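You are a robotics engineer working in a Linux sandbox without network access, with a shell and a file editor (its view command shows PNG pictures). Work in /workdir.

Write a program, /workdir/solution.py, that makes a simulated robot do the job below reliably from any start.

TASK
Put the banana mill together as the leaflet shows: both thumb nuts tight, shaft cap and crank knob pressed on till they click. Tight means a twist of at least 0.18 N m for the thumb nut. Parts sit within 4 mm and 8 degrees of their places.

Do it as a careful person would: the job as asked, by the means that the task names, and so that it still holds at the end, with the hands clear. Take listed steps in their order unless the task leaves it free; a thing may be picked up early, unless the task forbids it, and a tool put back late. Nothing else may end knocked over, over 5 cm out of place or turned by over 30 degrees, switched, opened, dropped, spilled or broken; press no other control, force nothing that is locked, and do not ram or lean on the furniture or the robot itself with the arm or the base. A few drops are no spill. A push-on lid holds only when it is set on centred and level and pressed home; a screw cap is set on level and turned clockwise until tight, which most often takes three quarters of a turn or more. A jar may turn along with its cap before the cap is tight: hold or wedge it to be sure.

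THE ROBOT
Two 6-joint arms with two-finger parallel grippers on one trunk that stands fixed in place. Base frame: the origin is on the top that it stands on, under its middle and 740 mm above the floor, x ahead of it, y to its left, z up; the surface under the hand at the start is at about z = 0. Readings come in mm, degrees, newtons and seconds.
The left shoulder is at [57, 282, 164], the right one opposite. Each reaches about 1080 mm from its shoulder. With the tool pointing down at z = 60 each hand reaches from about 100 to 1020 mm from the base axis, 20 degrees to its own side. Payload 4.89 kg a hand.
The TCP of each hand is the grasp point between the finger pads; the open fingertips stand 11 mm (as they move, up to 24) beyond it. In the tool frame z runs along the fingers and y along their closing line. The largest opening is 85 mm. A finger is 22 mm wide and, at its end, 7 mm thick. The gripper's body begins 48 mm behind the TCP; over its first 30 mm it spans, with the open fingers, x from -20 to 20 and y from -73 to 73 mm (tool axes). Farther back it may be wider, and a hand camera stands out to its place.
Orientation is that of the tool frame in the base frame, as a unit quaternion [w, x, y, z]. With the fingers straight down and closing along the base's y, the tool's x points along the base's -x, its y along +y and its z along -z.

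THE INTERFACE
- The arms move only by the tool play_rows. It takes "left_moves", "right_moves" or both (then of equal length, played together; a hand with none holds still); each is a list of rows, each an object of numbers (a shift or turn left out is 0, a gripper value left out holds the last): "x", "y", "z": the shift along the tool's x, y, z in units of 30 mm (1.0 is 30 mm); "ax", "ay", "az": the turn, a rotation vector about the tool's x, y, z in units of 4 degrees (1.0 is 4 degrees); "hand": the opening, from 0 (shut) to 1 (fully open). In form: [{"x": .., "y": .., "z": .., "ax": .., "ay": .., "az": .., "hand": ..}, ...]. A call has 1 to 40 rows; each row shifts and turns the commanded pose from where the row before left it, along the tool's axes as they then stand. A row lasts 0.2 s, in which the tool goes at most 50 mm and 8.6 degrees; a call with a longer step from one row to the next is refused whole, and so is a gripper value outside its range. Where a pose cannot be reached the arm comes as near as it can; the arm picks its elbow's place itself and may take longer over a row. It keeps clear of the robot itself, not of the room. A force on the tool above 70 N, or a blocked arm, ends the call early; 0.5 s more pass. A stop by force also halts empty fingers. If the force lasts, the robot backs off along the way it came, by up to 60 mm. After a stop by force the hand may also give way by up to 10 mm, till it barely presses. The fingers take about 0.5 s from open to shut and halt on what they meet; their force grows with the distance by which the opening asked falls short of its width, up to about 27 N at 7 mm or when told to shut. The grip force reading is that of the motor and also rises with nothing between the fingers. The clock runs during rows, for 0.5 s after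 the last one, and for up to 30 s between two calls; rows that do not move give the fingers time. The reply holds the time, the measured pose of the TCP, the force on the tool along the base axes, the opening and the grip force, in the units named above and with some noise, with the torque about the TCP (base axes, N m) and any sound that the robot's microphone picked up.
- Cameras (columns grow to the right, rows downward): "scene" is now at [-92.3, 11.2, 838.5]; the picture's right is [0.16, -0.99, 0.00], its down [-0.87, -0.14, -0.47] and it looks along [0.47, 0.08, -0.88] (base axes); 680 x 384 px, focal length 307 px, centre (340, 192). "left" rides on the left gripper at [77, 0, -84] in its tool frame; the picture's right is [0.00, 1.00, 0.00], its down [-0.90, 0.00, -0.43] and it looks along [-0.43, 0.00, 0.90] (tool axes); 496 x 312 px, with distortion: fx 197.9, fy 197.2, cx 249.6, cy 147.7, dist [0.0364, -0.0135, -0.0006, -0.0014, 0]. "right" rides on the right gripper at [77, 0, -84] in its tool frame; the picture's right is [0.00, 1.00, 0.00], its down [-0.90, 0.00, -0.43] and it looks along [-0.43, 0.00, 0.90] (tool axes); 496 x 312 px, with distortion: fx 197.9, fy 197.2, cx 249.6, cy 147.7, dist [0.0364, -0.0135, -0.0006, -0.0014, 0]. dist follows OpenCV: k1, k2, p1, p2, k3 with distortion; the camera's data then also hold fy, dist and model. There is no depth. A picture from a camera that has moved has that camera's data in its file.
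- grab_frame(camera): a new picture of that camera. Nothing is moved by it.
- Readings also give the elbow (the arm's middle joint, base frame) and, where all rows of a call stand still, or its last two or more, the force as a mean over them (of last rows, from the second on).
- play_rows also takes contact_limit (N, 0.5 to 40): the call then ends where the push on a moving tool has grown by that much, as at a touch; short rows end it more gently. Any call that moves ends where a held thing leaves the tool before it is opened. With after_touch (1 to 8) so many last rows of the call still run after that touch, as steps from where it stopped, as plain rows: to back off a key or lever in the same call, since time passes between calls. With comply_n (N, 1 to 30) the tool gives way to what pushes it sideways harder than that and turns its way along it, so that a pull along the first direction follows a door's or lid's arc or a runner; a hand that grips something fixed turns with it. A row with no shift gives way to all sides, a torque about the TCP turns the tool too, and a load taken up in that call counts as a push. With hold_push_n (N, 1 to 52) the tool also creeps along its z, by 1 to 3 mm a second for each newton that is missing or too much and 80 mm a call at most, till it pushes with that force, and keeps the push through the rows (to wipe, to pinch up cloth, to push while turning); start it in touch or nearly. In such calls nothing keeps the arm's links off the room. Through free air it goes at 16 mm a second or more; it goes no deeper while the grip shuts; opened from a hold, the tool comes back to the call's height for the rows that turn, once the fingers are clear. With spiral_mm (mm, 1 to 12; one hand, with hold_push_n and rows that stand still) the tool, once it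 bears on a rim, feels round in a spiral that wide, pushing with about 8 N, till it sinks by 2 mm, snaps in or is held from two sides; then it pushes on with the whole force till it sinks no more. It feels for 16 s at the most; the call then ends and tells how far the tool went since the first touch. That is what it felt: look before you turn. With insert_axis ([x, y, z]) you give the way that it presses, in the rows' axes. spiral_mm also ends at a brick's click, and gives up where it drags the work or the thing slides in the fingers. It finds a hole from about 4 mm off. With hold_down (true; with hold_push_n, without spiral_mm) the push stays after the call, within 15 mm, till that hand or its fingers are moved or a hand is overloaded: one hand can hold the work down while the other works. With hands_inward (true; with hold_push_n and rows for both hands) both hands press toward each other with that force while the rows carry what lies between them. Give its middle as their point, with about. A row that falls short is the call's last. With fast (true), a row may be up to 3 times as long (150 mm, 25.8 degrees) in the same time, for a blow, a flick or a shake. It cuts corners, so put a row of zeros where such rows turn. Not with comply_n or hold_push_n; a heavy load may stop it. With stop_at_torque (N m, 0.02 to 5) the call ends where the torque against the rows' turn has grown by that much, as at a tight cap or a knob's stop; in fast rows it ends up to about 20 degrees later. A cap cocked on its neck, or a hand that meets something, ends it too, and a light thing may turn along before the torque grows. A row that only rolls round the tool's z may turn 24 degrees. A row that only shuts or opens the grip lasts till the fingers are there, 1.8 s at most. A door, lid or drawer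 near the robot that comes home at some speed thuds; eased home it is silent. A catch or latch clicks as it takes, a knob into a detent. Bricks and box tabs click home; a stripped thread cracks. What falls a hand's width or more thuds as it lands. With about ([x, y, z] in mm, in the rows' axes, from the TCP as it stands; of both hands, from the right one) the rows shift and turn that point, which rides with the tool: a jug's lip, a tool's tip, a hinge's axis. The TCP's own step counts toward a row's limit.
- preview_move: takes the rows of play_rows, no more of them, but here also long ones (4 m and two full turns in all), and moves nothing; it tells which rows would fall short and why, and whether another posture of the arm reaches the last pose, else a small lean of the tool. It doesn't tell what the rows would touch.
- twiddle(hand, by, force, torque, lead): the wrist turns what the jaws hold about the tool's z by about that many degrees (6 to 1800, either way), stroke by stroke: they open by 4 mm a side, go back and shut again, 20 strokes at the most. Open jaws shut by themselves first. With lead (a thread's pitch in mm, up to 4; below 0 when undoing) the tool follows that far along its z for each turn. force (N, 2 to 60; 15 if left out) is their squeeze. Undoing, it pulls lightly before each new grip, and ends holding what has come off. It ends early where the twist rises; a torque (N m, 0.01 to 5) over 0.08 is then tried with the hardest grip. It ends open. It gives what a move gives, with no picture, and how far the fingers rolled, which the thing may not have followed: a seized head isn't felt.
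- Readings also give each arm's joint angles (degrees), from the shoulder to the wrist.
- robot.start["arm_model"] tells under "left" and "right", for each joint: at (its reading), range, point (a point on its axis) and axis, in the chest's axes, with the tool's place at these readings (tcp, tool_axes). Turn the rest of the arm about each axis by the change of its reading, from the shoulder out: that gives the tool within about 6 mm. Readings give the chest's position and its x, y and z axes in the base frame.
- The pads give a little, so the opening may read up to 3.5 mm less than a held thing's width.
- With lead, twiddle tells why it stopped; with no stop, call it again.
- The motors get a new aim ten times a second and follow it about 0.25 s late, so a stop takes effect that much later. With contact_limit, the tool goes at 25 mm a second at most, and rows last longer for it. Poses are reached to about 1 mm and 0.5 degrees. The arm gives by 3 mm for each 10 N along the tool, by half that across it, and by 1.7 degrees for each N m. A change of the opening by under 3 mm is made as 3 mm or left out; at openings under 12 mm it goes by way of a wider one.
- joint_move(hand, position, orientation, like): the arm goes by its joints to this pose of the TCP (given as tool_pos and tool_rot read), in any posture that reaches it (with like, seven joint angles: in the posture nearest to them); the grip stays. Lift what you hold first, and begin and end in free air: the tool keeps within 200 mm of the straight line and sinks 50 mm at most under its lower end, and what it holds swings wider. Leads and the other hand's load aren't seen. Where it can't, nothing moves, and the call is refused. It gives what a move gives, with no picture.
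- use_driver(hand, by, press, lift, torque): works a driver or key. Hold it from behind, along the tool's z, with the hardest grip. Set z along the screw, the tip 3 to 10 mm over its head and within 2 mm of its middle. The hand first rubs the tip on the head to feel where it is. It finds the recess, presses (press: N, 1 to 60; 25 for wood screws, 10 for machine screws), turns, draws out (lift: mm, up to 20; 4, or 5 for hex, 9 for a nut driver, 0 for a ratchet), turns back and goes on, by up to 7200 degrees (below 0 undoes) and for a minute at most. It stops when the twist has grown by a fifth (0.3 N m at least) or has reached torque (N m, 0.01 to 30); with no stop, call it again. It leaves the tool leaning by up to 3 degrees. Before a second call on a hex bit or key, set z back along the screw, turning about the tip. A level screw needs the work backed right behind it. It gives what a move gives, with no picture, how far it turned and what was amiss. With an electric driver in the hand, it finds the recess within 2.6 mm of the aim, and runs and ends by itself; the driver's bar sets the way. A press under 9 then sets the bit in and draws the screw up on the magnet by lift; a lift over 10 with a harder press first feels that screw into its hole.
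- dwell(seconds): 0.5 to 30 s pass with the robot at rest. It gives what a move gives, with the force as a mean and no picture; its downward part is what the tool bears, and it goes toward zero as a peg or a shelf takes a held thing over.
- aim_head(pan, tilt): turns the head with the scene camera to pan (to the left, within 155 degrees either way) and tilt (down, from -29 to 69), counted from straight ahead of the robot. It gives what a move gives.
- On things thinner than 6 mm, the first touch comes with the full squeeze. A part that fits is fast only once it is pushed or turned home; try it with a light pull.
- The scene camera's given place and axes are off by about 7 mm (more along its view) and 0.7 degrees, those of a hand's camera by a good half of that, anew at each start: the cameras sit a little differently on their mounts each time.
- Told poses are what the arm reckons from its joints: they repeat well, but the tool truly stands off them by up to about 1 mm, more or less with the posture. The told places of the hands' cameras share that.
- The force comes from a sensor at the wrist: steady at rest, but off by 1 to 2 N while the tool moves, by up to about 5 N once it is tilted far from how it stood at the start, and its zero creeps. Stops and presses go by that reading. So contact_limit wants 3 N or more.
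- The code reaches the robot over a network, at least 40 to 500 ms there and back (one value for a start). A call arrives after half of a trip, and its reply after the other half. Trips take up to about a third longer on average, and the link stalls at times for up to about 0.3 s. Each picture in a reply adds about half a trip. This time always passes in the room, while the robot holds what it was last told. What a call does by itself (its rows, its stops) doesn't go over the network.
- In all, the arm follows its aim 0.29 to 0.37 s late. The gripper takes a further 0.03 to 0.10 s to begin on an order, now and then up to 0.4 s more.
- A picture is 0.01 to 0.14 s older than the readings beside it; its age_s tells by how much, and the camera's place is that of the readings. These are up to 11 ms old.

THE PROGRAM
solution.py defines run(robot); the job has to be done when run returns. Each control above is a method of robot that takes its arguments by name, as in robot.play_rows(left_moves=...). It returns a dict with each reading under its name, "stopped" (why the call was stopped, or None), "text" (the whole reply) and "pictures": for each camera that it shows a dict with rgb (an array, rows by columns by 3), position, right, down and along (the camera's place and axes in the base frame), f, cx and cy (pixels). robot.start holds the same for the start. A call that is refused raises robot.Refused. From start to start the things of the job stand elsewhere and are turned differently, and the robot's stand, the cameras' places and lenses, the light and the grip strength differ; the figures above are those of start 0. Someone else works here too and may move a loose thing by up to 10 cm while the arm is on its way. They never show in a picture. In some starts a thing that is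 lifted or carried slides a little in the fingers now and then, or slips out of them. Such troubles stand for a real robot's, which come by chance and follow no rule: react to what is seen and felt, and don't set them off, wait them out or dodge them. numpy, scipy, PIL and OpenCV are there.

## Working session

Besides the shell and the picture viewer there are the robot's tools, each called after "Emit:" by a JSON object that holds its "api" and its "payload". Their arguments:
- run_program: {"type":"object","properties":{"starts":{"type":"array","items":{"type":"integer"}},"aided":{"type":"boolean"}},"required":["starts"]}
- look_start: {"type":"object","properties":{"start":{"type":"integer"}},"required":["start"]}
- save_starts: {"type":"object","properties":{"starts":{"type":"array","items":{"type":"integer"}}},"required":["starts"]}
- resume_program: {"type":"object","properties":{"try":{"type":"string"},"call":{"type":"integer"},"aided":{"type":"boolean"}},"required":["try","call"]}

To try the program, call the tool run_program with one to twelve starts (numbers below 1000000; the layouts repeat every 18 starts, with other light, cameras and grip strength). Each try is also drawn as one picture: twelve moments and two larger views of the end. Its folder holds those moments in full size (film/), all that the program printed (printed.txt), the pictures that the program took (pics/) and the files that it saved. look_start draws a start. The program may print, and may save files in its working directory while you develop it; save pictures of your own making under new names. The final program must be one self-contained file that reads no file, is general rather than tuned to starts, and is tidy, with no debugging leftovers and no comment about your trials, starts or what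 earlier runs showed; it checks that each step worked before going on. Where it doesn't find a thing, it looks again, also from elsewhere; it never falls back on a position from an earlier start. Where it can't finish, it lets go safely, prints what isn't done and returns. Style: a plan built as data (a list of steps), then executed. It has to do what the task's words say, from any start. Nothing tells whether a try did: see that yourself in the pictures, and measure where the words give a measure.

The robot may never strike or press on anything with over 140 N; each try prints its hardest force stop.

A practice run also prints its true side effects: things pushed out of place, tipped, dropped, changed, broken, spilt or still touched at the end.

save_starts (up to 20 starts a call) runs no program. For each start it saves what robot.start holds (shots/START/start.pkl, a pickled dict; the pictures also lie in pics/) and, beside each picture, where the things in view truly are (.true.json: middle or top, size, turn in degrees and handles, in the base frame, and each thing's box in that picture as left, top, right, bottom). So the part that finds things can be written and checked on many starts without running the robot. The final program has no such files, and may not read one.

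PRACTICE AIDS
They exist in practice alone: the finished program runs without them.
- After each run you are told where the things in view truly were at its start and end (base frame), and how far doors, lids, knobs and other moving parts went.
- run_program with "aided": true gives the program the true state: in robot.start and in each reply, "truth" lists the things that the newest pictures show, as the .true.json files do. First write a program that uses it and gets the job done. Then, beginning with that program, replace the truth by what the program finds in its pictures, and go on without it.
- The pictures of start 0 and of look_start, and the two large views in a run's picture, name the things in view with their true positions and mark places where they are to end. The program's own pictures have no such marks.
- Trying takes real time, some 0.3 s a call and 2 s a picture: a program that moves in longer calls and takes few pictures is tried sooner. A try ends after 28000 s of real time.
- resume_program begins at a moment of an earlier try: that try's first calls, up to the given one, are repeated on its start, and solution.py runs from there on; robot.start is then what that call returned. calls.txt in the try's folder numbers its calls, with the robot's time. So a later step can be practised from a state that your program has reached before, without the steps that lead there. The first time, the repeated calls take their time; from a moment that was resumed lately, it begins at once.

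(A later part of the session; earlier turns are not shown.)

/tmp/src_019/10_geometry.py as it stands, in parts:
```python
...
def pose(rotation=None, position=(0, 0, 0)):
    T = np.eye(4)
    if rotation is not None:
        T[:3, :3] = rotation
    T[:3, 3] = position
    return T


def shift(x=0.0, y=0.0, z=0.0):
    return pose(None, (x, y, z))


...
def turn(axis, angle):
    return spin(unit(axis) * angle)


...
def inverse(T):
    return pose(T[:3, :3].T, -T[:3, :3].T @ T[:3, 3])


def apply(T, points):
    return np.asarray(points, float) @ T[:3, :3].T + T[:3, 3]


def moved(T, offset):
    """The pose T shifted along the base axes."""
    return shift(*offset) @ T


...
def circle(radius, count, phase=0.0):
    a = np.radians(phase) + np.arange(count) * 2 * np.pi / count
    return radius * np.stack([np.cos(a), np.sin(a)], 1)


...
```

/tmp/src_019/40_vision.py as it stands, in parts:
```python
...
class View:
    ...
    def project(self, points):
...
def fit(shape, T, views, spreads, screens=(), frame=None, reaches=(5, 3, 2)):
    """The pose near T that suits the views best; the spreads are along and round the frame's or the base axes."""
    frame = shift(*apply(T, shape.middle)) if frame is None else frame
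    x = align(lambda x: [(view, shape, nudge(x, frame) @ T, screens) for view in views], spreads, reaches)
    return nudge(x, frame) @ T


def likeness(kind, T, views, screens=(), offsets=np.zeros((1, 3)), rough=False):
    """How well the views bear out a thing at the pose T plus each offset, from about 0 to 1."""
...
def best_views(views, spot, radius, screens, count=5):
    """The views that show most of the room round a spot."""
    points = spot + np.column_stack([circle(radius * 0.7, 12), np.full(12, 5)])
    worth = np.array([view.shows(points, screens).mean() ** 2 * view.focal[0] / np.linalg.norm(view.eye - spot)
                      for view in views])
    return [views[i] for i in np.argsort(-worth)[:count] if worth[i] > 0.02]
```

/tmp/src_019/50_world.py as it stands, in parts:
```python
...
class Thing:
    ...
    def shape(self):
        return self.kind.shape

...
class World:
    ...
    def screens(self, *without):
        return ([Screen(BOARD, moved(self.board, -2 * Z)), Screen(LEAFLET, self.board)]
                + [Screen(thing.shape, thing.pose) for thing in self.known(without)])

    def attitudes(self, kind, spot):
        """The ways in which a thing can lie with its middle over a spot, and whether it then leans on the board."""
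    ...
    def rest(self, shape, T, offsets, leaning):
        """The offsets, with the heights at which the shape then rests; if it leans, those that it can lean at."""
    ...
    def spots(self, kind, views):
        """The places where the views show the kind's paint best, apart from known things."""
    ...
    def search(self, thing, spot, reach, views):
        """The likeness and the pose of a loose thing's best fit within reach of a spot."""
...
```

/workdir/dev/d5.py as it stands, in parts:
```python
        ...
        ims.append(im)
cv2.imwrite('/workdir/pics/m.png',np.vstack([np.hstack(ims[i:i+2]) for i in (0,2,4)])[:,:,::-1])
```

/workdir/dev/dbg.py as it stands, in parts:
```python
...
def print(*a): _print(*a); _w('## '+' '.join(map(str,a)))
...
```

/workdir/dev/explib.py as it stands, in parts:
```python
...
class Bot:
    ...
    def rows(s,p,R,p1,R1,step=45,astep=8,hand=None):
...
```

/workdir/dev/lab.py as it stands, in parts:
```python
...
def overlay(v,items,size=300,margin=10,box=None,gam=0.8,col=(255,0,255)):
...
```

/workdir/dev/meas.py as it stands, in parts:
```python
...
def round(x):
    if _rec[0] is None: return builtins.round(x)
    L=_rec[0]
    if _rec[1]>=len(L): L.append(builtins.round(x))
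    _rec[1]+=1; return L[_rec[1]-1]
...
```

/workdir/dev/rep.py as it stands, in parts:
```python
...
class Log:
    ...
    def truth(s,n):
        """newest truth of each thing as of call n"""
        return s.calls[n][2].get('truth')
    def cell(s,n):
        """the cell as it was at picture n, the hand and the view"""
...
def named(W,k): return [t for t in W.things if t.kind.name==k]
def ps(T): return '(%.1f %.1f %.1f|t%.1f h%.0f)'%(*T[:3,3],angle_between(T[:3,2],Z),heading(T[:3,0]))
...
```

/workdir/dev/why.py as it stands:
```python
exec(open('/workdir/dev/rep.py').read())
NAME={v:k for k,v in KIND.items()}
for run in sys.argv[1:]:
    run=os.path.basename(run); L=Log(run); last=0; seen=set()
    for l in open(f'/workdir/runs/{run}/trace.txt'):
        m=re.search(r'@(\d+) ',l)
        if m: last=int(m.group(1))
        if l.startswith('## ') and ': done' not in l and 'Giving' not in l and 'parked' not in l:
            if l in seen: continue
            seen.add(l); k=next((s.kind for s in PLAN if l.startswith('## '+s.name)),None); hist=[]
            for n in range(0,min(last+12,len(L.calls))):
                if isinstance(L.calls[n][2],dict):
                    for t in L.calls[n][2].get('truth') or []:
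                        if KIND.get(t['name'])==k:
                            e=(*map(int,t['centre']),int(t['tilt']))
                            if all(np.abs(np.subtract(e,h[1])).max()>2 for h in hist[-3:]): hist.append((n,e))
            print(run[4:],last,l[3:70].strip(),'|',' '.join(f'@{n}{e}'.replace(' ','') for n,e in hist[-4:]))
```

```bash
cd /workdir; n=$(grep -n "## left sleeve: done" runs/019_start50/trace.txt | cut -d: -f1); tail -n +$n runs/019_start50/trace.txt | cut -c1-230 | head -70; ls runs/019_start50 runs/019_start50/film; cat dev/rep.py
```

```text
## left sleeve: done
plan(sleeve #48 True) -> left/w18/c46.8/tilt45>45 3.0s
      @185 t452 play right_m=20 p[399.3 -409.9 381.2] F[0.5 -0.3 -0.3] w85.3
      @186 t455 play left_mo=13 p[589.2 640.7 125.0] F[-0.4 -0.9 0.3] w85.3 s:row 13 (left hand): the force on the tool passed its limit at 145 N (the readings are from
examine(left sleeve) -> ! 0.1s
## right sleeve: the left hand did not arrive (stopped in row 13 (left hand): the force on the tool passed its limit at 145 N (the readings are from after the stop); the commanded pose is now the measured one)
plan(sleeve #48 True) -> left/w18/c46.8/tilt45>45 2.9s
      @187 t459 play left_mo=4 p[589.7 638.7 120.6] F[-1.1 -0.2 2.8] w85.3 s:row 3 (left hand): the force on the tool passed its limit at 108 N (the readings are from 
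examine(left sleeve) -> ! 0.1s
## right sleeve: the left hand did not arrive (stopped in row 3 (left hand): the force on the tool passed its limit at 108 N (the readings are from after the stop); the commanded pose is now the measured one)
plan(sleeve #48 True) -> left/w18/c46.8/tilt45>45 3.2s
      @188 t465 play left_mo=7 p[584.8 655.0 80.5] F[-0.5 -1.2 -0.1] w85.3
      @189 pic left
      @190 t468 play left_mo=18 p[577.3 636.3 122.7] F[-0.3 -0.8 -0.8] w85.3 s:row 10 (left hand): the force on the tool passed its limit at 90 N (the readings are from 
examine(left sleeve) -> ! 0.3s
## right sleeve: the left hand did not arrive (stopped in row 10 (left hand): the force on the tool passed its limit at 90 N (the readings are from after the stop); the commanded pose is now the measured one)
plan(sleeve #48 True) -> left/w18/c46.8/tilt45>45 3.0s
      @191 t473 play left_mo=6 p[587.5 655.7 81.6] F[-0.9 -0.2 -0.2] w85.3
      @192 pic left
      @193 t476 play left_mo=17 p[571.2 638.0 124.4] F[-0.6 -0.7 -0.6] w85.3 s:row 10 (left hand): the force on the tool passed its limit at 96 N (the readings are from 
examine(left sleeve) -> ! 0.3s
## right sleeve: the left hand did not arrive (stopped in row 10 (left hand): the force on the tool passed its limit at 96 N (the readings are from after the stop); the commanded pose is now the measured one)
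plan(sleeve #48 True) -> left/w18/c46.8/tilt45>45 3.3s
      @194 t481 play left_mo=6 p[588.5 654.4 81.7] F[-0.4 -0.1 -0.1] w85.3
      @195 pic left
      @196 t484 play left_mo=20 p[556.2 645.2 111.2] F[-0.8 -0.8 -0.7] w85.3 s:row 10 (left hand): the force on the tool passed its limit at 84 N (the readings are from 
examine(left sleeve) -> ! 0.3s
## right sleeve: the left hand did not arrive (stopped in row 10 (left hand): the force on the tool passed its limit at 84 N (the readings are from after the stop); the commanded pose is now the measured one)
plan(sleeve #48 True) -> left/w18/c46.8/tilt45>45 3.4s
      @197 t489 play left_mo=5 p[562.8 643.5 108.8] F[-1.7 -1.9 0.5] w85.3 s:row 3 (left hand): the force on the tool passed its limit at 70 N (the readings are from a
examine(left sleeve) -> ! 0.1s
## right sleeve: the left hand did not arrive (stopped in row 3 (left hand): the force on the tool passed its limit at 70 N (the readings are from after the stop); the commanded pose is now the measured one)
plan(sleeve #48 True) -> left/w18/c46.8/tilt45>45 3.3s
      @198 t495 play left_mo=6 p[583.0 660.2 84.3] F[-23.0 7.2 9.4] w83.7
      @199 pic left
      @200 t502 play left_mo=28 p[588.9 607.3 76.9] F[-0.4 1.3 5.9] w85.3
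      @201 pic left
examine(left sleeve) -> ! 0.6s
## right sleeve: the sleeve is not where it was
      @202 t504 play left_mo=5 p[588.8 553.8 154.6] F[-0.7 -0.4 -0.6] w85.3
      @203 pic left
      @204 t508 play left_mo=15 p[514.2 640.3 164.2] F[5.0 -10.1 5.7] w83.7
      @205 pic left
      @206 t512 play left_mo=14 p[587.2 564.8 161.6] F[-1.2 -0.1 -1.1] w85.3
      @207 pic left
 find(sleeve #3) -> (663.0 211.4 9.0|t90 h-152) 4.3s
seek(sleeve) -> None 4.7s
plan(sleeve #48 True) -> None 1.7s
 plan(sleeve #24 False None) -> None 3.8s
 plan(sleeve #24 False None) -> None 4.0s
plan_lay_down(sleeve) -> None 7.7s
      @208 t531 play left_mo=16 p[607.9 348.4 163.6] F[-0.5 -0.7 0.1] w85.3
      @209 pic left
      @210 t537 play left_mo=25 p[629.0 255.3 213.4] F[-1.1 -0.2 0.8] w85.3
      @211 pic left
examine(left sleeve) -> ! 0.8s
## right sleeve: the sleeve is not where it was
      @212 t544 play left_mo=25 p[610.0 344.9 163.5] F[-0.2 -0.4 0.0] w85.3
      @213 pic left
      @214 t550 play left_mo=24 p[611.9 345.9 226.2] F[0.1 -0.6 -0.4] w85.3
      @215 pic left
      @216 t553 play left_mo=10 p[576.4 225.1 192.0] F[-0.7 -0.4 -0.9] w85.3
      @217 pic left
 find(sleeve #3) -> (496.6 91.3 16.9|t90 h-86) 7.6s
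seek(sleeve) -> None 8.4s
plan(sleeve #48 True) -> None 2.6s
 plan(sleeve #24 False None) -> None 19.7s
 plan(sleeve #24 False None) -> left/w42.7/c25.7/tilt15>0 12.4s
plan_lay_down(sleeve) -> left/w42.7/c25.7/tilt15>0 32.1s
      @218 t586 play left_mo=5 p[512.9 112.2 93.0] F[-0.2 -0.4 -0.3] w85.3
runs/019_start50:
calls.txt
film
film.png
log.pkl
pics
printed.txt
solution.py
trace.txt

runs/019_start50/film:
00_0s.png
01_18s.png
02_47s.png
03_67s.png
04_124s.png
05_160s.png
06_202s.png
07_262s.png
08_332s.png
09_396s.png
10_495s.png
11_648s.png
exec(open('/workdir/dev/lab.py').read())
def readlog(run):
    f=open(glob.glob(f'/workdir/runs/{run}*/log.pkl')[0] if not os.path.exists(f'/workdir/runs/{run}/log.pkl') else f'/workdir/runs/{run}/log.pkl','rb'); L=[]
    try:
        while 1: L.append(pickle.load(f))
    except Exception: pass
    return L
class Log:
    class Refused(Exception): pass
    def __init__(s,run):
        L=readlog(run); s.calls=[e for e in L if e[0]!='snap']; s.snaps={e[2]['n']:e[2] for e in L if e[0]=='snap'}; s.start=s.calls[0][2]
    def truth(s,n):
        """newest truth of each thing as of call n"""
        return s.calls[n][2].get('truth')
    def cell(s,n):
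        """the cell as it was at picture n, the hand and the view"""
        c=Cell(s); sn=s.snaps[n]
        for e in s.calls[:n]:
            if isinstance(e[2],dict) and e[0]!='grab_frame': c.readings.update(e[2])
        W=c.world=World(sn['board'],[(0,0)]+[h.arm.foot[:2] for h in c.hands.values()]); c.explored=True
        for t,(k,T,seat,lost) in zip(W.things,sn['things']): t.pose,t.seat,t.lost=T,seat,lost
        for h,H in c.hands.items():
            H.mount=sn['mounts'][h]; H.aim=H.pose
            if h in sn['load']: i,H.grip,p=sn['load'][h]; H.load=W.things[i]; H.pinch=H.load.kind.pinches[p]
        H=c.hands[sn['hand']]; pic=s.calls[n][2]['pictures'][H.name]
        v=View(pic,H.pose@H.mount,*c.robot_outline(H)); v.rgb=pic['rgb']; v.name=str(n)
        return c,H,v
def named(W,k): return [t for t in W.things if t.kind.name==k]
def ps(T): return '(%.1f %.1f %.1f|t%.1f h%.0f)'%(*T[:3,3],angle_between(T[:3,2],Z),heading(T[:3,0]))
import re
def aims(run):
    """picture numbers at which take_aim began"""
    out=[]; pics=[]
    for l in open(f'/workdir/runs/{run}/trace.txt'):
        m=re.search(r'@(\d+) pic',l)
        if m: pics.append(int(m.group(1)))
        if l.startswith(' mill_likeness'): first=pics[-1]
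        if l.startswith('take_aim'): out.append((first,[p for p in pics if p>first]))
    return out
def true_mid(L,n,kind,near):
    c=[t for t in L.truth(n) or [] if KIND.get(t['name'])==kind]
    if not c: return None
    return min(c,key=lambda t:np.linalg.norm(t['centre']-near))
def mid_of(t,T): return apply(T,[6.5,0,37] if t.kind.name=='paddle' else [0,0,77] if t.kind.name=='base' else t.shape.middle)
def checks(run):
    out=[]; pics=[]
    for l in open(f'/workdir/runs/{run}/trace.txt'):
        m=re.search(r'@(\d+) pic',l)
        if m: pics.append(int(m.group(1)))
        if l.startswith('mill_likeness'): first=pics[-1]
        if l.startswith('seated?'): out.append([p for p in pics if p>=first])
    return out
```

View /workdir/runs/019_start50/film.png

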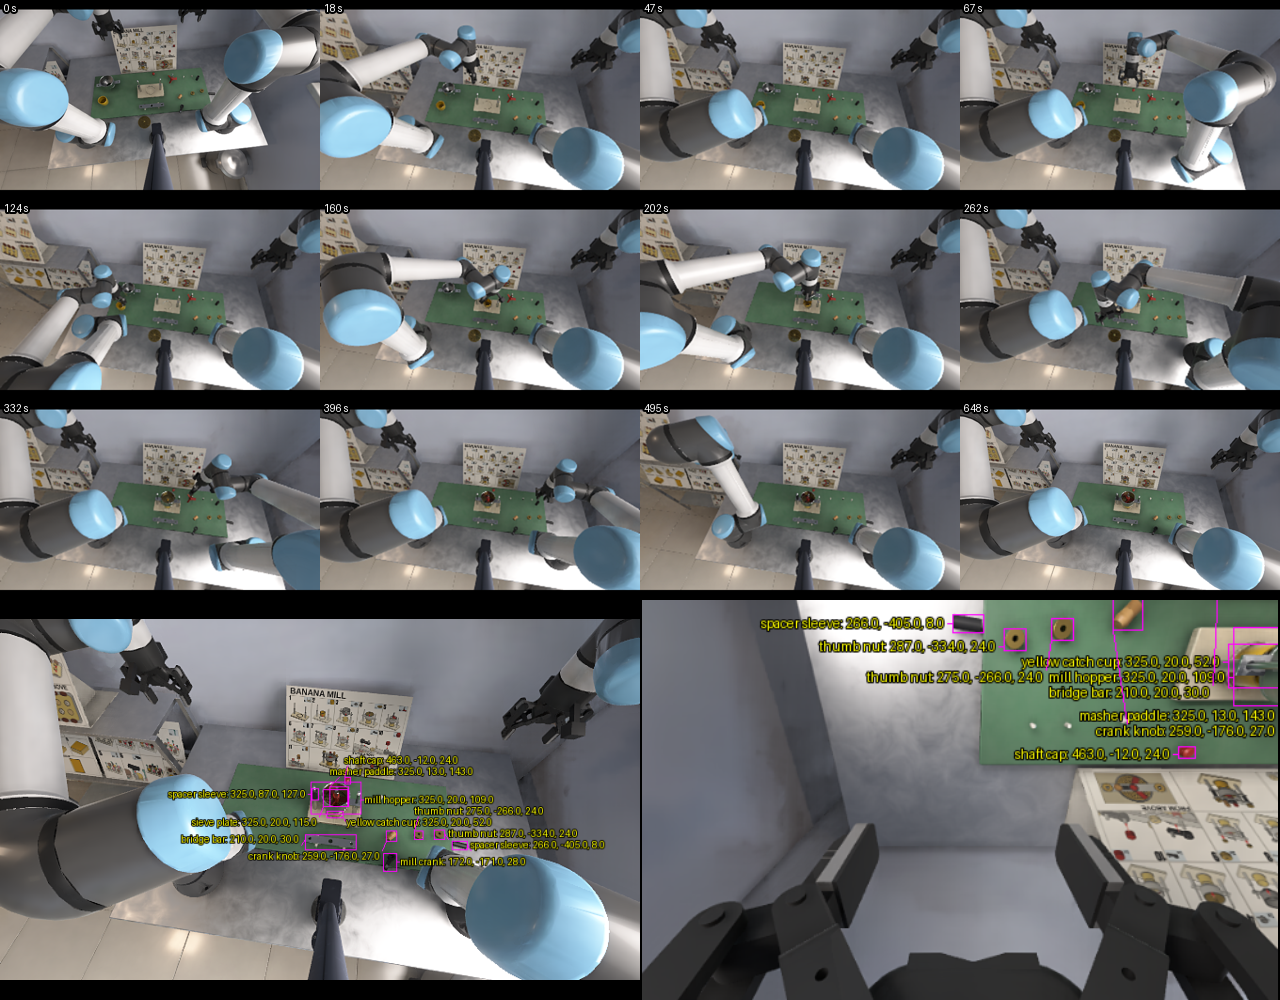

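```bash
cd /workdir/dev; export OMP_NUM_THREADS=1 OPENBLAS_NUM_THREADS=1; grep " find(" ../runs/019_start50/trace.txt | head -20; cat > d6.py <<'E'
exec(open('/workdir/dev/rep.py').read())
L=Log('019_start50'); ims=[]
for n in sorted(L.snaps)[:4]+[189,203,205,207]:
    c,H,v=L.cell(n); im=v.rgb.copy(); B=L.snaps[189]['board']
    for x in range(-800,-399,100):
        for y in range(-300,401,100):
            p=apply(B,(x,y,0))
            if apply(inverse(v.camera),p)[2]>30:
                q=v.project(p).astype(int); cv2.circle(im,tuple(q),2,(255,0,0) if x==-600 else (255,255,0),-1)
    cv2.putText(im,str(n),(5,20),0,0.6,(255,0,255),2); ims.append(im)
cv2.imwrite('/workdir/pics/m.png',np.vstack([np.hstack(ims[i:i+3]+[ims[0]*0]*(3-len(ims[i:i+3]))) for i in (0,3,6)])[:,:,::-1])
E
python d6.py
```

```text
 find(base #4) -> (329.6 18.5 14.0|t1 h90) 2.1s
 find(hopper #16 0.60) -> (400.8 306.7 15.6|t0 h96) 15.6s
 find(bridge #16 0.60) -> (209.8 19.9 26.2|t0 h90) 2.1s
 find(cup #16 0.60) -> (272.8 335.1 15.7|t1 h-1) 1.9s
 find(sieve #16 0.60) -> (112.8 76.3 -0.3|t0 h-1) 0.9s
 find(paddle #16 0.60) -> (405.0 -140.0 16.1|t0 h30) 5.9s
 find(sleeve #16 0.60) -> (385.1 -322.6 16.2|t0 h0) 2.2s
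 find(sleeve #16 0.60) -> None 7.7s
 find(crank #16 0.60) -> (187.6 -179.1 16.7|t0 h156) 4.5s
 find(knob #16 0.60) -> (247.3 -165.5 25.3|t86 h-43) 1.2s
 find(nut #16 0.60) -> (275.0 -266.3 16.5|t0 h-3) 1.1s
 find(nut #16 0.60) -> (287.0 -334.6 16.7|t0 h0) 0.9s
 find(cap #16 0.60) -> (463.5 -12.1 16.3|t0 h-1) 1.1s
 find(sleeve #16 0.40) -> (566.4 641.0 9.0|t90 h-175) 7.5s
 find(sieve #3) -> (112.3 76.9 -0.3|t0 h-0) 0.4s
 find(sleeve #3) -> (663.0 211.4 9.0|t90 h-152) 4.3s
 find(sleeve #3) -> (496.6 91.3 16.9|t90 h-86) 7.6s
 find(sleeve #3) -> (160.9 336.6 24.9|t90 h-93) 11.9s
```

View /workdir/pics/m.png

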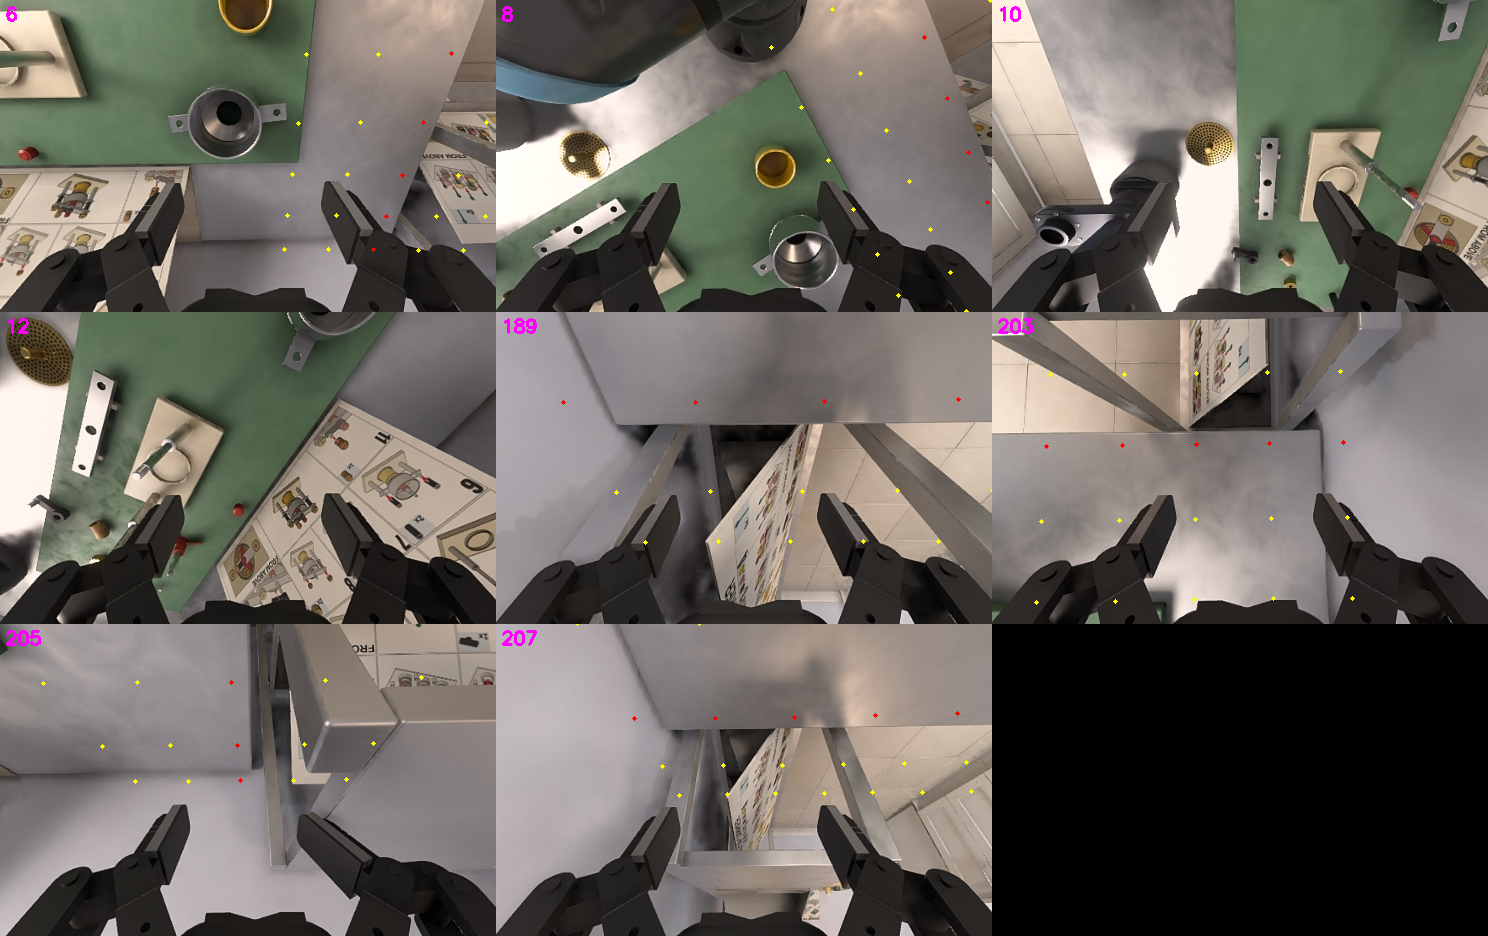

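```bash
cd /workdir/dev; export OMP_NUM_THREADS=1 OPENBLAS_NUM_THREADS=1; cat > d7.py <<'E'
exec(open('/workdir/dev/rep.py').read())
def explored(run):
    L=Log(run); ns=sorted(L.snaps); first=next(n for n in ns if L.snaps[n]['things'][3][1] is not None)
    c,_,_=L.cell(first); views=[]
    for n in ns:
        if n<first:
            _,H,v=L.cell(n); v.camera=H.pose@c.hands[H.name].mount; views.append(v)
    return L,c,views
if __name__=='__main__':
    L,c,views=explored('019_start50'); W=c.world; t=named(W,'sleeve')[1]; t.pose=None
    for s in W.spots(t.kind,views)[:12]:
        sc,T=W.search(t,s,8+0.45*t.shape.radius,views); print(s,round(sc,2),ps(T) if T is not None else None)
    T=shift(269.3,-383.8,9)@turn(Z,-100)@turn(Y,90); vs=best_views(views,apply(T,t.shape.middle),23,W.screens(t))
    T=fit(t.shape,T,vs,(6,6,.5,.5,.5,15),W.screens(t)); print(ps(T),[(v.name,likeness(t.kind,T,[v],W.screens(t)).round(2)) for v in vs])
    ims=[overlay(v,[(t.shape,T)],margin=40) for v in vs]+[cv2.resize(v.rgb,(300,300)) for v in vs]; cv2.imwrite('/workdir/pics/m.png',np.vstack([np.hstack(ims[:len(vs)]),np.hstack(ims[len(vs):])])[:,:,::-1])
E
python d7.py
```

```text
[ 127.5 -315.     8. ] 0.24 (97.3 -320.9 8.7|t90.0 h-1)
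[292.5 372.5  24. ] 0.25 (272.0 375.1 25.0|t90.0 h-32)
[345. 120.  24.] 0.19 (312.2 118.0 36.7|t90.0 h-74)
[580.  642.5   8. ] 0.47 (566.4 641.0 9.0|t90.0 h-175)
[442.5 637.5   8. ] 0.2 (473.7 641.8 9.0|t90.0 h-175)
[695. 260.   8.] 0.29 (695.5 250.0 9.0|t90.0 h-82)
[692.5 310.    8. ] 0.31 (696.1 306.1 8.9|t90.0 h85)
[ 262.5 -157.5   24. ] 0.25 (265.5 -190.7 25.3|t90.0 h-82)
[ 270.  -387.5    8. ] 0.61 (263.0 -426.4 9.2|t90.0 h-81)
[415.  237.5  24. ] 0.28 (416.7 240.0 25.1|t90.0 h-50)
[357.5 295.   24. ] 0.25 (392.3 269.1 24.8|t90.0 h132)
[522.5 637.5   8. ] 0.25 (529.8 641.0 9.0|t90.1 h-178)
(269.0 -384.0 9.2|t90.0 h-79) [('25', array([0.59])), ('27', array([0.53]))]
```

View /workdir/pics/m.png

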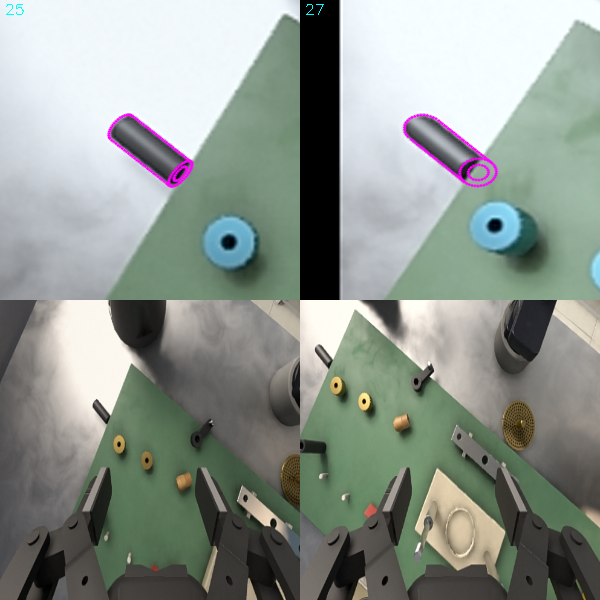

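```bash
cd /workdir/dev; export OMP_NUM_THREADS=1 OPENBLAS_NUM_THREADS=1; python why.py ../runs/019_start{39,44,37,41,50}; awk '/^explore/{f=1} f{print} /cup into the ring: done/{exit}' ../runs/019_start44/trace.txt | cut -c1-200
```

```text
start39 103 sieve into the hopper: the fingers did not close on the sieve as th | @6(260,452,28,0) @97(265,368,28,0) @98(266,353,28,0)
start39 108 sieve into the hopper: the sieve is not where it was | @6(260,452,28,0) @97(265,368,28,0) @98(266,353,28,0)
start44 49 cup into the ring: the fingers did not close on the cup as they sho | @0(184,36,28,20) @60(181,33,27,19)
start44 115 hopper over the posts: the hopper slipped out of the fingers | @0(466,329,48,0) @114(466,329,78,0) @115(447,265,54,43)
start44 228 right sleeve: the sleeve slipped out of the fingers | @210(415,-333,38,0) @210(374,88,127,0) @227(415,-334,67,0) @228(412,-203,38,0)
start37 101 sieve into the hopper: the sieve has moved | @0(250,279,28,0) @98(272,232,28,0)
start37 105 sieve into the hopper: the sieve is not where it was | @0(250,279,28,0) @98(272,232,28,0)
start41 122 paddle onto the pin: the paddle slipped out of the fingers | @0(484,0,53,0)
start41 326 crank onto the shaft: the crank slipped out of the fingers | @0(231,-214,28,0) @326(226,-219,28,0)
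start50 99 sieve into the hopper: the sieve slipped out of the fingers | @0(113,76,12,0)
start50 186 right sleeve: the left hand did not arrive (stopped in row 13 (left | @172(324,88,207,0) @174(324,87,196,0) @175(266,-405,8,90) @177(325,87,127,0)
start50 187 right sleeve: the left hand did not arrive (stopped in row 3 (left | @172(324,88,207,0) @174(324,87,196,0) @175(266,-405,8,90) @177(325,87,127,0)
start50 190 right sleeve: the left hand did not arrive (stopped in row 10 (left | @172(324,88,207,0) @174(324,87,196,0) @175(266,-405,8,90) @177(325,87,127,0)
start50 193 right sleeve: the left hand did not arrive (stopped in row 10 (left | @172(324,88,207,0) @174(324,87,196,0) @175(266,-405,8,90) @177(325,87,127,0)
start50 196 right sleeve: the left hand did not arrive (stopped in row 10 (left | @172(324,88,207,0) @174(324,87,196,0) @175(266,-405,8,90) @177(325,87,127,0)
start50 197 right sleeve: the left hand did not arrive (stopped in row 3 (left | @172(324,88,207,0) @174(324,87,196,0) @175(266,-405,8,90) @177(325,87,127,0)
start50 201 right sleeve: the sleeve is not where it was | @172(324,88,207,0) @174(324,87,196,0) @175(266,-405,8,90) @177(325,87,127,0)
explore() -> None 145.9s
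plan(cup #24 True) -> None 5.3s
 plan(cup #24 False None) -> None 5.0s
 plan(cup #96 False None) -> None 4.4s
 plan(cup #24 False None) -> None 4.3s
 plan(cup #24 False None) -> left/w56/c20.3/tilt0>0 3.2s
plan_lay_down(cup) -> left/w56/c20.3/tilt0>0 17.0s
      @38 t117 play right_m=13 p[399.7 -409.9 380.8] F[-0.5 0.5 0.5] w85.0
      @39 t123 play left_mo=24 p[168.5 29.1 105.3] F[0.5 0.8 0.4] w85.0
      @40 pic left
      @41 t130 play left_mo=27 p[197.8 40.5 105.2] F[0.2 0.1 0.0] w85.0
      @42 pic left
examine(left cup) -> #2 1.1s
plan(cup #24 True #1) -> left/w56/c57.5/tilt30>60 6.1s
      @43 t140 play left_mo=9 p[182.6 4.0 87.0] F[-1.6 0.4 1.0] w74.5
      @44 pic left
      @45 t142 play left_mo=2 p[184.3 11.8 73.6] F[-1.3 0.0 1.1] w74.5
      @46 t144 play left_mo=8 contact=6 p[185.4 31.6 39.7] F[-1.0 -0.2 0.6] w74.5
      @47 t146 play left_mo=2 p[183.6 32.2 38.7] F[-0.7 0.3 1.2] w74.5
      @48 t148 play left_mo=3 p[183.5 32.0 38.9] F[-1.0 0.6 1.0] w64.7
      @49 t149 play left_mo=3 p[183.5 32.0 38.9] F[-0.9 0.3 0.9] w69.4
pick(cup left/w56/c57.5/tilt30>60 #2) -> ! 0.2s
## cup into the ring: the fingers did not close on the cup as they should
      @50 t151 play left_mo=3 p[182.7 12.1 73.6] F[-0.6 0.2 0.3] w69.4
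plan(cup #24 True) -> left/w56/c83.8/tilt30>60 13.7s
      @51 t166 play left_mo=3 p[185.9 54.6 112.6] F[-0.2 -0.5 -0.3] w85.0
      @52 pic left
      @53 t172 play left_mo=23 p[189.6 24.5 112.9] F[0.0 -0.1 0.4] w85.0
      @54 pic left
examine(left cup) -> #2 0.9s
plan(cup #24 True #1) -> left/w56/c4.6/tilt1>0 0.2s
      @55 t175 play left_mo=4 p[178.8 36.3 94.1] F[0.0 0.5 0.0] w74.5
      @56 pic left
      @57 t177 play left_mo=2 p[179.3 34.9 79.1] F[0.6 0.7 0.1] w74.5
      @58 t180 play left_mo=8 contact=6 p[180.1 35.1 39.3] F[0.0 0.4 -0.1] w74.5
      @59 t182 play left_mo=3 p[180.2 34.9 41.4] F[-1.6 1.2 5.2] w59.7
      @60 t184 play left_mo=3 p[179.9 34.8 41.3] F[0.1 0.9 -0.4] w68.6
pick(cup left/w56/c4.6/tilt1>0 #2) -> ! 0.1s
## cup into the ring: the fingers did not close on the cup as they should
      @61 t186 play left_mo=3 p[180.0 35.1 79.5] F[-0.4 0.5 -0.6] w68.6
plan(cup #24 True) -> left/w56/c4.9/tilt1>0 0.5s
      @62 t188 play left_mo=4 p[186.2 20.3 106.2] F[0.2 -0.1 -0.6] w84.6
      @63 pic left
      @64 t194 play left_mo=23 p[168.0 45.1 106.2] F[-0.3 0.1 0.8] w84.6
      @65 pic left
examine(left cup) -> #2 0.9s
plan(cup #24 True #1) -> left/w56/c4.9/tilt1>0 0.3s
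      @66 t201 play left_mo=21 p[178.4 30.9 94.4] F[-0.1 0.6 0.3] w74.1
      @67 pic left
      @68 t203 play left_mo=2 p[177.5 30.5 79.9] F[0.4 0.0 0.3] w74.1
      @69 t206 play left_mo=8 contact=6 p[177.9 31.2 39.0] F[0.0 0.6 0.7] w74.1
      @70 t207 play left_mo=2 p[179.0 31.4 40.2] F[-0.1 0.4 -0.3] w74.1
      @71 t208 play left_mo=2 p[179.0 30.2 39.0] F[-0.1 0.4 -0.1] w74.1
      @72 t210 play left_mo=2 p[179.1 31.3 39.1] F[0.2 0.6 -0.2] w74.1
      @73 t212 play left_mo=3 p[179.2 31.1 41.4] F[-1.1 -1.2 4.8] w60.8
      @74 t214 play left_mo=3 p[179.3 31.0 42.5] F[0.2 0.4 0.1] w69.4
pick(cup left/w56/c4.9/tilt1>0 #2) -> ! 0.2s
## cup into the ring: the fingers did not close on the cup as they should
      @75 t216 play left_mo=3 p[178.6 31.6 79.4] F[-0.1 0.3 0.0] w69.4
plan(cup #24 True) -> left/w56/c5.0/tilt1>0 0.6s
      @76 t218 play left_mo=4 p[184.9 17.4 106.3] F[0.9 0.5 -1.2] w85.0
      @77 pic left
      @78 t225 play left_mo=23 p[182.1 46.8 105.8] F[-0.4 0.4 0.4] w85.0
      @79 pic left
examine(left cup) -> #2 0.8s
plan(cup #24 True #1) -> left/w56/c5.1/tilt0>0 0.3s
      @80 t230 play left_mo=18 p[181.5 27.0 92.5] F[0.3 -0.1 0.3] w74.5
      @81 pic left
      @82 t232 play left_mo=2 p[181.7 27.1 77.6] F[0.0 -0.2 0.5] w74.5
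      @83 t235 play left_mo=8 contact=6 p[182.0 26.7 37.6] F[-0.1 -0.1 -0.1] w74.5
      @84 t236 play left_mo=2 p[181.0 27.7 37.3] F[-0.4 -0.3 -0.5] w74.5
      @85 t238 play left_mo=2 p[180.8 26.5 38.3] F[-0.2 0.2 -0.1] w74.5
      @86 t240 play left_mo=3 p[180.9 26.5 38.4] F[0.0 -0.1 -0.1] w56.2
      @87 t241 play left_mo=3 p[180.6 27.2 78.0] F[0.2 -0.3 -1.4] w56.2
pick(cup left/w56/c5.1/tilt0>0 #2) -> None 0.2s
      @88 t244 play left_mo=8 p[294.0 22.4 140.9] F[-0.5 -0.1 -0.2] w56.2
      @89 t247 play left_mo=11 p[374.1 19.0 161.9] F[0.3 0.2 -0.9] w56.2
      @90 t249 play left_mo=5 p[374.2 19.0 91.9] F[0.2 0.3 -0.6] w55.8
      @91 pic left
 sight_mill(#1) -> [0.69 (1.1 -0.3 0.3|t0 h0)] 0.0s
take_aim(left cup (0.0 0.0 15.8|t0 h60) False) -> (375.2 20.0 70.0|t180 h150) 0.2s
      @92 t251 play left_mo=2 p[375.0 19.2 79.7] F[0.4 0.5 -0.5] w55.0
      @93 t253 play left_mo=2 p[375.7 20.2 79.4] F[0.7 0.1 -0.5] w55.0
      @94 t255 play left_mo=6 contact=4 p[375.7 19.8 70.9] F[1.0 0.0 1.3] w55.0 s:row 6 (left hand): dF by as much as was asked; the commanded pose now lies on the row's li
lower(left cup (375.2 20.0 70.0|t180 h150)) -> 0.85 0.0s
      @95 t256 play left_mo=3 p[375.5 19.8 70.9] F[0.1 0.2 0.3] w74.1
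      @96 t259 play left_mo=6 p[375.4 20.5 160.7] F[-0.2 0.0 -0.5] w74.1
      @97 pic left
      @98 t264 play left_mo=16 p[447.4 57.9 81.6] F[0.0 -0.2 1.4] w85.0
      @99 pic left
      @100 t269 play left_mo=17 p[385.1 32.5 137.0] F[-0.6 -0.2 0.1] w85.0
      @101 pic left
 sight_mill(#3) -> [0.65 (-0.8 1.4 1.3|t0 h-0)] 0.1s
 search_over_seat(cup 24 #3) -> [0.66 (374.9 20.1 31.3|t1 h-31)] 0.3s
is_seated(left cup 0.00) -> True 0.9s
## cup into the ring: done
```

```bash
cd /workdir/dev; export OMP_NUM_THREADS=1 OPENBLAS_NUM_THREADS=1; cat st.py; python st.py ../runs/019_*
```

```text
exec(open('/workdir/dev/rep.py').read())
import collections
R=collections.defaultdict(list)
for run in sys.argv[1:]:
    run=os.path.basename(run); L=Log(run); pics=[]
    for l in open(f'/workdir/runs/{run}/trace.txt'):
        m=re.search(r'@(\d+) pic',l)
        if m: pics.append(int(m.group(1)))
        m=re.match(r'pick\((\w+) .*-> None',l)
        if m:
            c,H,v=L.cell(pics[-1]); W=c.world; t=min([t for t in named(W,m.group(1)) if t.pose is not None],key=lambda t:np.linalg.norm(t.middle-H.pose[:3,3])); sc=W.screens(t)
            vs=[L.cell(p)[2] for p in pics[-3:-1]]; T=fit(t.shape,t.pose,[v]+vs,(3,3,.2,.2,.2,3),sc)
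            es=lambda T,V: edge_support((x,t.shape,T,sc) for x in V)
            off=fit(t.shape,moved(T,(35,25,0)),[v],(3,3,.2,.2,.2,3),sc); near=fit(t.shape,moved(T,(8,-7,0)),[v]+vs,(3,3,.2,.2,.2,3),sc)
            R[t.kind.name].append((likeness(t.kind,T,vs,sc)[0],es(T,vs),likeness(t.kind,T,[v],sc)[0],es(T,[v]),likeness(t.kind,off,[v],sc)[0],es(off,[v]),np.nan,np.nan))
        m=re.match(r'take_aim\(\w+ (\w+) ',l)
        if m:
            c,H,v=L.cell(pics[-1]); t=H.load; t.pose=H.pose@H.grip; sc=c.world.screens(t)
            R[t.kind.name].append((*[np.nan]*6,likeness(t.kind,t.pose,[v],sc)[0],edge_support([(v,t.shape,t.pose,sc)])))
print('       examine like, edge | pick like, edge | off like, edge (max) | held like, edge')
for k,r in R.items():
    r=np.array(r); print(k.ljust(7),' | '.join(' '.join('%.2f'%x for x in (np.sort(c[~np.isnan(c)])[::-1 if i in(4,5) else 1][:2]))+' (%.2f)'%np.nanmedian(c) for i,c in enumerate(r.T)))
       examine like, edge | pick like, edge | off like, edge (max) | held like, edge
cup     0.82 0.82 (0.88) | 0.57 0.59 (0.63) | 0.86 0.90 (0.94) | 0.57 0.59 (0.62) | -0.02 -0.03 (-0.13) | 0.01 -0.00 (-0.04) | 0.80 0.81 (0.86) | 0.50 0.51 (0.56)
hopper  0.87 0.89 (0.98) | 0.56 0.59 (0.64) | 0.83 0.89 (1.00) | 0.56 0.57 (0.64) | -0.02 -0.05 (-0.11) | 0.06 0.05 (0.03) | 0.39 0.50 (0.70) | 0.31 0.35 (0.49)
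sieve   0.77 0.77 (0.83) | 0.48 0.49 (0.57) | 0.66 0.68 (0.76) | 0.37 0.41 (0.48) | 0.13 0.07 (0.01) | 0.06 0.04 (-0.00) | 0.63 0.65 (0.72) | 0.38 0.42 (0.49)
paddle  0.62 0.63 (0.74) | 0.34 0.37 (0.47) | 0.61 0.66 (0.74) | 0.29 0.40 (0.47) | 0.03 0.00 (-0.04) | 0.07 0.02 (-0.00) | 0.53 0.57 (0.75) | 0.27 0.34 (0.44)
sleeve  0.54 0.55 (0.79) | 0.37 0.43 (0.61) | 0.35 0.49 (0.71) | 0.28 0.30 (0.48) | 0.25 0.24 (-0.02) | 0.11 0.06 (0.01) | 0.45 0.51 (0.68) | 0.20 0.23 (0.34)
bridge  0.68 0.69 (0.85) | 0.58 0.58 (0.72) | 0.70 0.72 (0.79) | 0.63 0.64 (0.70) | 0.14 0.11 (0.06) | 0.15 0.13 (0.09) | 0.60 0.61 (0.71) | 0.51 0.52 (0.59)
nut     0.63 0.65 (0.78) | 0.36 0.37 (0.54) | 0.67 0.70 (0.76) | 0.32 0.34 (0.48) | 0.05 0.04 (-0.03) | 0.09 0.08 (0.01) | 0.71 0.72 (0.82) | 0.35 0.35 (0.47)
crank   0.50 0.55 (0.65) | 0.36 0.39 (0.50) | 0.45 0.48 (0.58) | 0.30 0.31 (0.43) | 0.15 0.11 (-0.03) | 0.08 0.06 (0.02) | 0.43 0.46 (0.62) | 0.32 0.33 (0.42)
cap     0.71 0.78 (0.86) | 0.38 0.47 (0.54) | 0.75 0.80 (0.85) | 0.37 0.38 (0.45) | 0.03 -0.01 (-0.02) | 0.08 0.04 (0.00) | 0.59 0.64 (0.70) | 0.24 0.25 (0.31)
knob    0.66 0.71 (0.78) | 0.44 0.46 (0.55) | 0.50 0.53 (0.72) | 0.29 0.38 (0.46) | 0.23 0.08 (-0.02) | 0.31 0.12 (0.00) | 0.27 0.54 (0.65) | 0.14 0.28 (0.40)
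```

```bash
cd /workdir/dev; export OMP_NUM_THREADS=1 OPENBLAS_NUM_THREADS=1; grep "find(cup" ../runs/019_start44/trace.txt; cat > d8.py <<'E'
exec(open('/workdir/dev/rep.py').read())
L=Log('019_start44'); rows=[]
for a,b,n in ((40,42,44),(52,54,56)):
    c,H,v=L.cell(n); W=c.world; t=named(W,'cup')[0]; vs=[L.cell(a)[2],L.cell(b)[2],v]; sc=W.screens(t)
    print(ps(t.pose),t.pose[:3,2],t.middle,likeness(t.kind,t.pose,vs[:2],sc),[x for x in L.truth(b) if 'cup' in x['name']])
    rows.append(np.hstack([overlay(x,[(t.shape,t.pose)],margin=25) for x in vs]))
    T=fit(t.shape,t.pose,vs[:2],(6,6,4,8,8,15),sc); print(ps(T),T[:3,2],likeness(t.kind,T,vs[:2],sc)); T=fit(t.shape,T,vs[:2],(6,6,4,8,8,15),sc); print(ps(T),T[:3,2],likeness(t.kind,T,vs[:2],sc))
    rows[-1]=np.hstack([rows[-1]]+[overlay(x,[(t.shape,T)],margin=25) for x in vs[:2]])
cv2.imwrite('/workdir/pics/m.png',np.vstack(rows))
E
python d8.py
```

```text
 find(cup #16 0.60) -> None 13.2s
 find(cup #16 0.40) -> (182.2 35.5 40.1|t180 h-85) 3.4s
(184.4 59.2 28.4|t90.3 h88) [-0.05 -1.   -0.  ] [183.49  39.24  28.33] [0.6] [{'name': 'yellow catch cup', 'centre': [184.0, 36.0, 28.0], 'size': [56.0, 56.0, 40.0], 'yaw': 20.0, 'tilt': 20, 'foot_top_z': [-3.0, 59.0]}]
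(184.6 58.9 29.6|t91.6 h124) [-0.05 -1.   -0.03] [0.6]
(184.3 57.9 30.1|t94.6 h55) [-0.04 -1.   -0.08] [0.6]
(180.4 36.6 1.3|t0.7 h6) [-0.01 -0.01  1.  ] [180.19  36.5   21.28] [0.58] [{'name': 'yellow catch cup', 'centre': [184.0, 36.0, 28.0], 'size': [56.0, 56.0, 40.0], 'yaw': 20.0, 'tilt': 20, 'foot_top_z': [-3.0, 59.0]}]
(189.3 37.8 7.4|t16.6 h8) [-0.28 -0.04  0.96] [0.83]
(190.9 36.5 9.9|t20.4 h-9) [-0.35 -0.    0.94] [0.91]
```

View /workdir/pics/m.png

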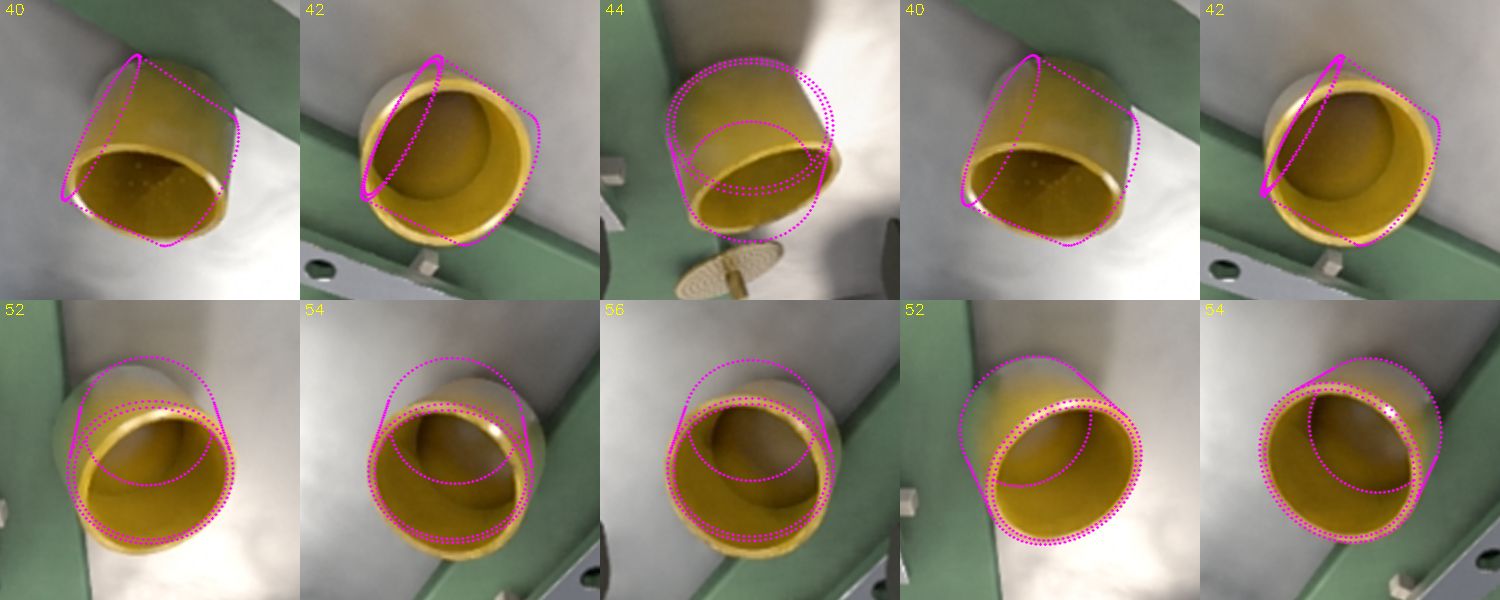

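```bash
cd /workdir/dev; export OMP_NUM_THREADS=1 OPENBLAS_NUM_THREADS=1; cat > d8.py <<'E'
exec(open('/workdir/dev/rep.py').read())
L=Log('019_start44'); rows=[]
for a,b,n in ((40,42,44),(52,54,56)):
    c,H,v=L.cell(n); W=c.world; t=named(W,'cup')[0]; views=[L.cell(a)[2],L.cell(b)[2]]; screens=W.screens(t); shape=t.shape; kind=t.kind; reach=10; spot=t.middle
    steps = np.arange(-12, 13) * max(2.5, reach / 12)
    grid = np.array([(x, y, 0) for x in steps for y in steps if np.hypot(x, y) <= reach]); G=[]
    for T, leaning in W.attitudes(kind, spot):
        offsets = W.rest(shape, T, grid, leaning)
        if abs(T[2,2])>0.7 and T[2,2]>0: print(ps(T),T[:3,2],leaning,len(offsets))
        if len(offsets):
            level = np.median(offsets[:, 2]) * Z
            scores = likeness(kind, moved(T, level), views[:3], screens, offsets - level, rough=True)
            G.append((scores.max(), leaning, moved(T, offsets[scores.argmax()])))
    G.sort(key=lambda g:-g[0])
    for g in G[:8]: print(round(g[0],2),g[1],ps(g[2]))
print(W.board)
E
python d8.py
```

```text
(183.5 39.2 8.3|t0.0 h0) [0. 0. 1.] False 49
0.62 False (185.9 59.2 28.0|t90.0 h0)
0.62 False (181.0 36.7 40.0|t180.0 h-81)
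0.62 False (188.9 56.5 28.0|t90.0 h-8)
0.62 False (181.0 36.7 0.0|t0.0 h0)
0.61 False (182.5 19.3 28.0|t90.0 h177)
0.6 False (204.7 46.2 28.0|t90.0 h-69)
0.6 False (189.4 55.8 28.0|t90.0 h-17)
0.6 False (179.5 17.1 28.0|t90.0 h168)
(180.2 36.5 1.3|t0.0 h0) [0. 0. 1.] False 49
0.63 False (180.2 36.5 0.0|t0.0 h0)
0.59 False (180.2 36.5 40.0|t180.0 h-81)
0.59 False (173.8 51.9 28.0|t90.0 h26)
0.58 False (171.2 50.4 28.0|t90.0 h35)
0.57 False (171.3 50.9 28.0|t90.0 h44)
0.57 False (176.6 55.6 28.0|t90.0 h18)
0.56 False (166.8 48.7 28.0|t90.0 h53)
0.56 False (190.6 18.1 28.0|t90.0 h-157)
[[  0.01   1.     0.   390.06]
 [ -1.     0.01   0.    19.87]
 [  0.    -0.     1.    -0.  ]
 [  0.     0.     0.     1.  ]]
```

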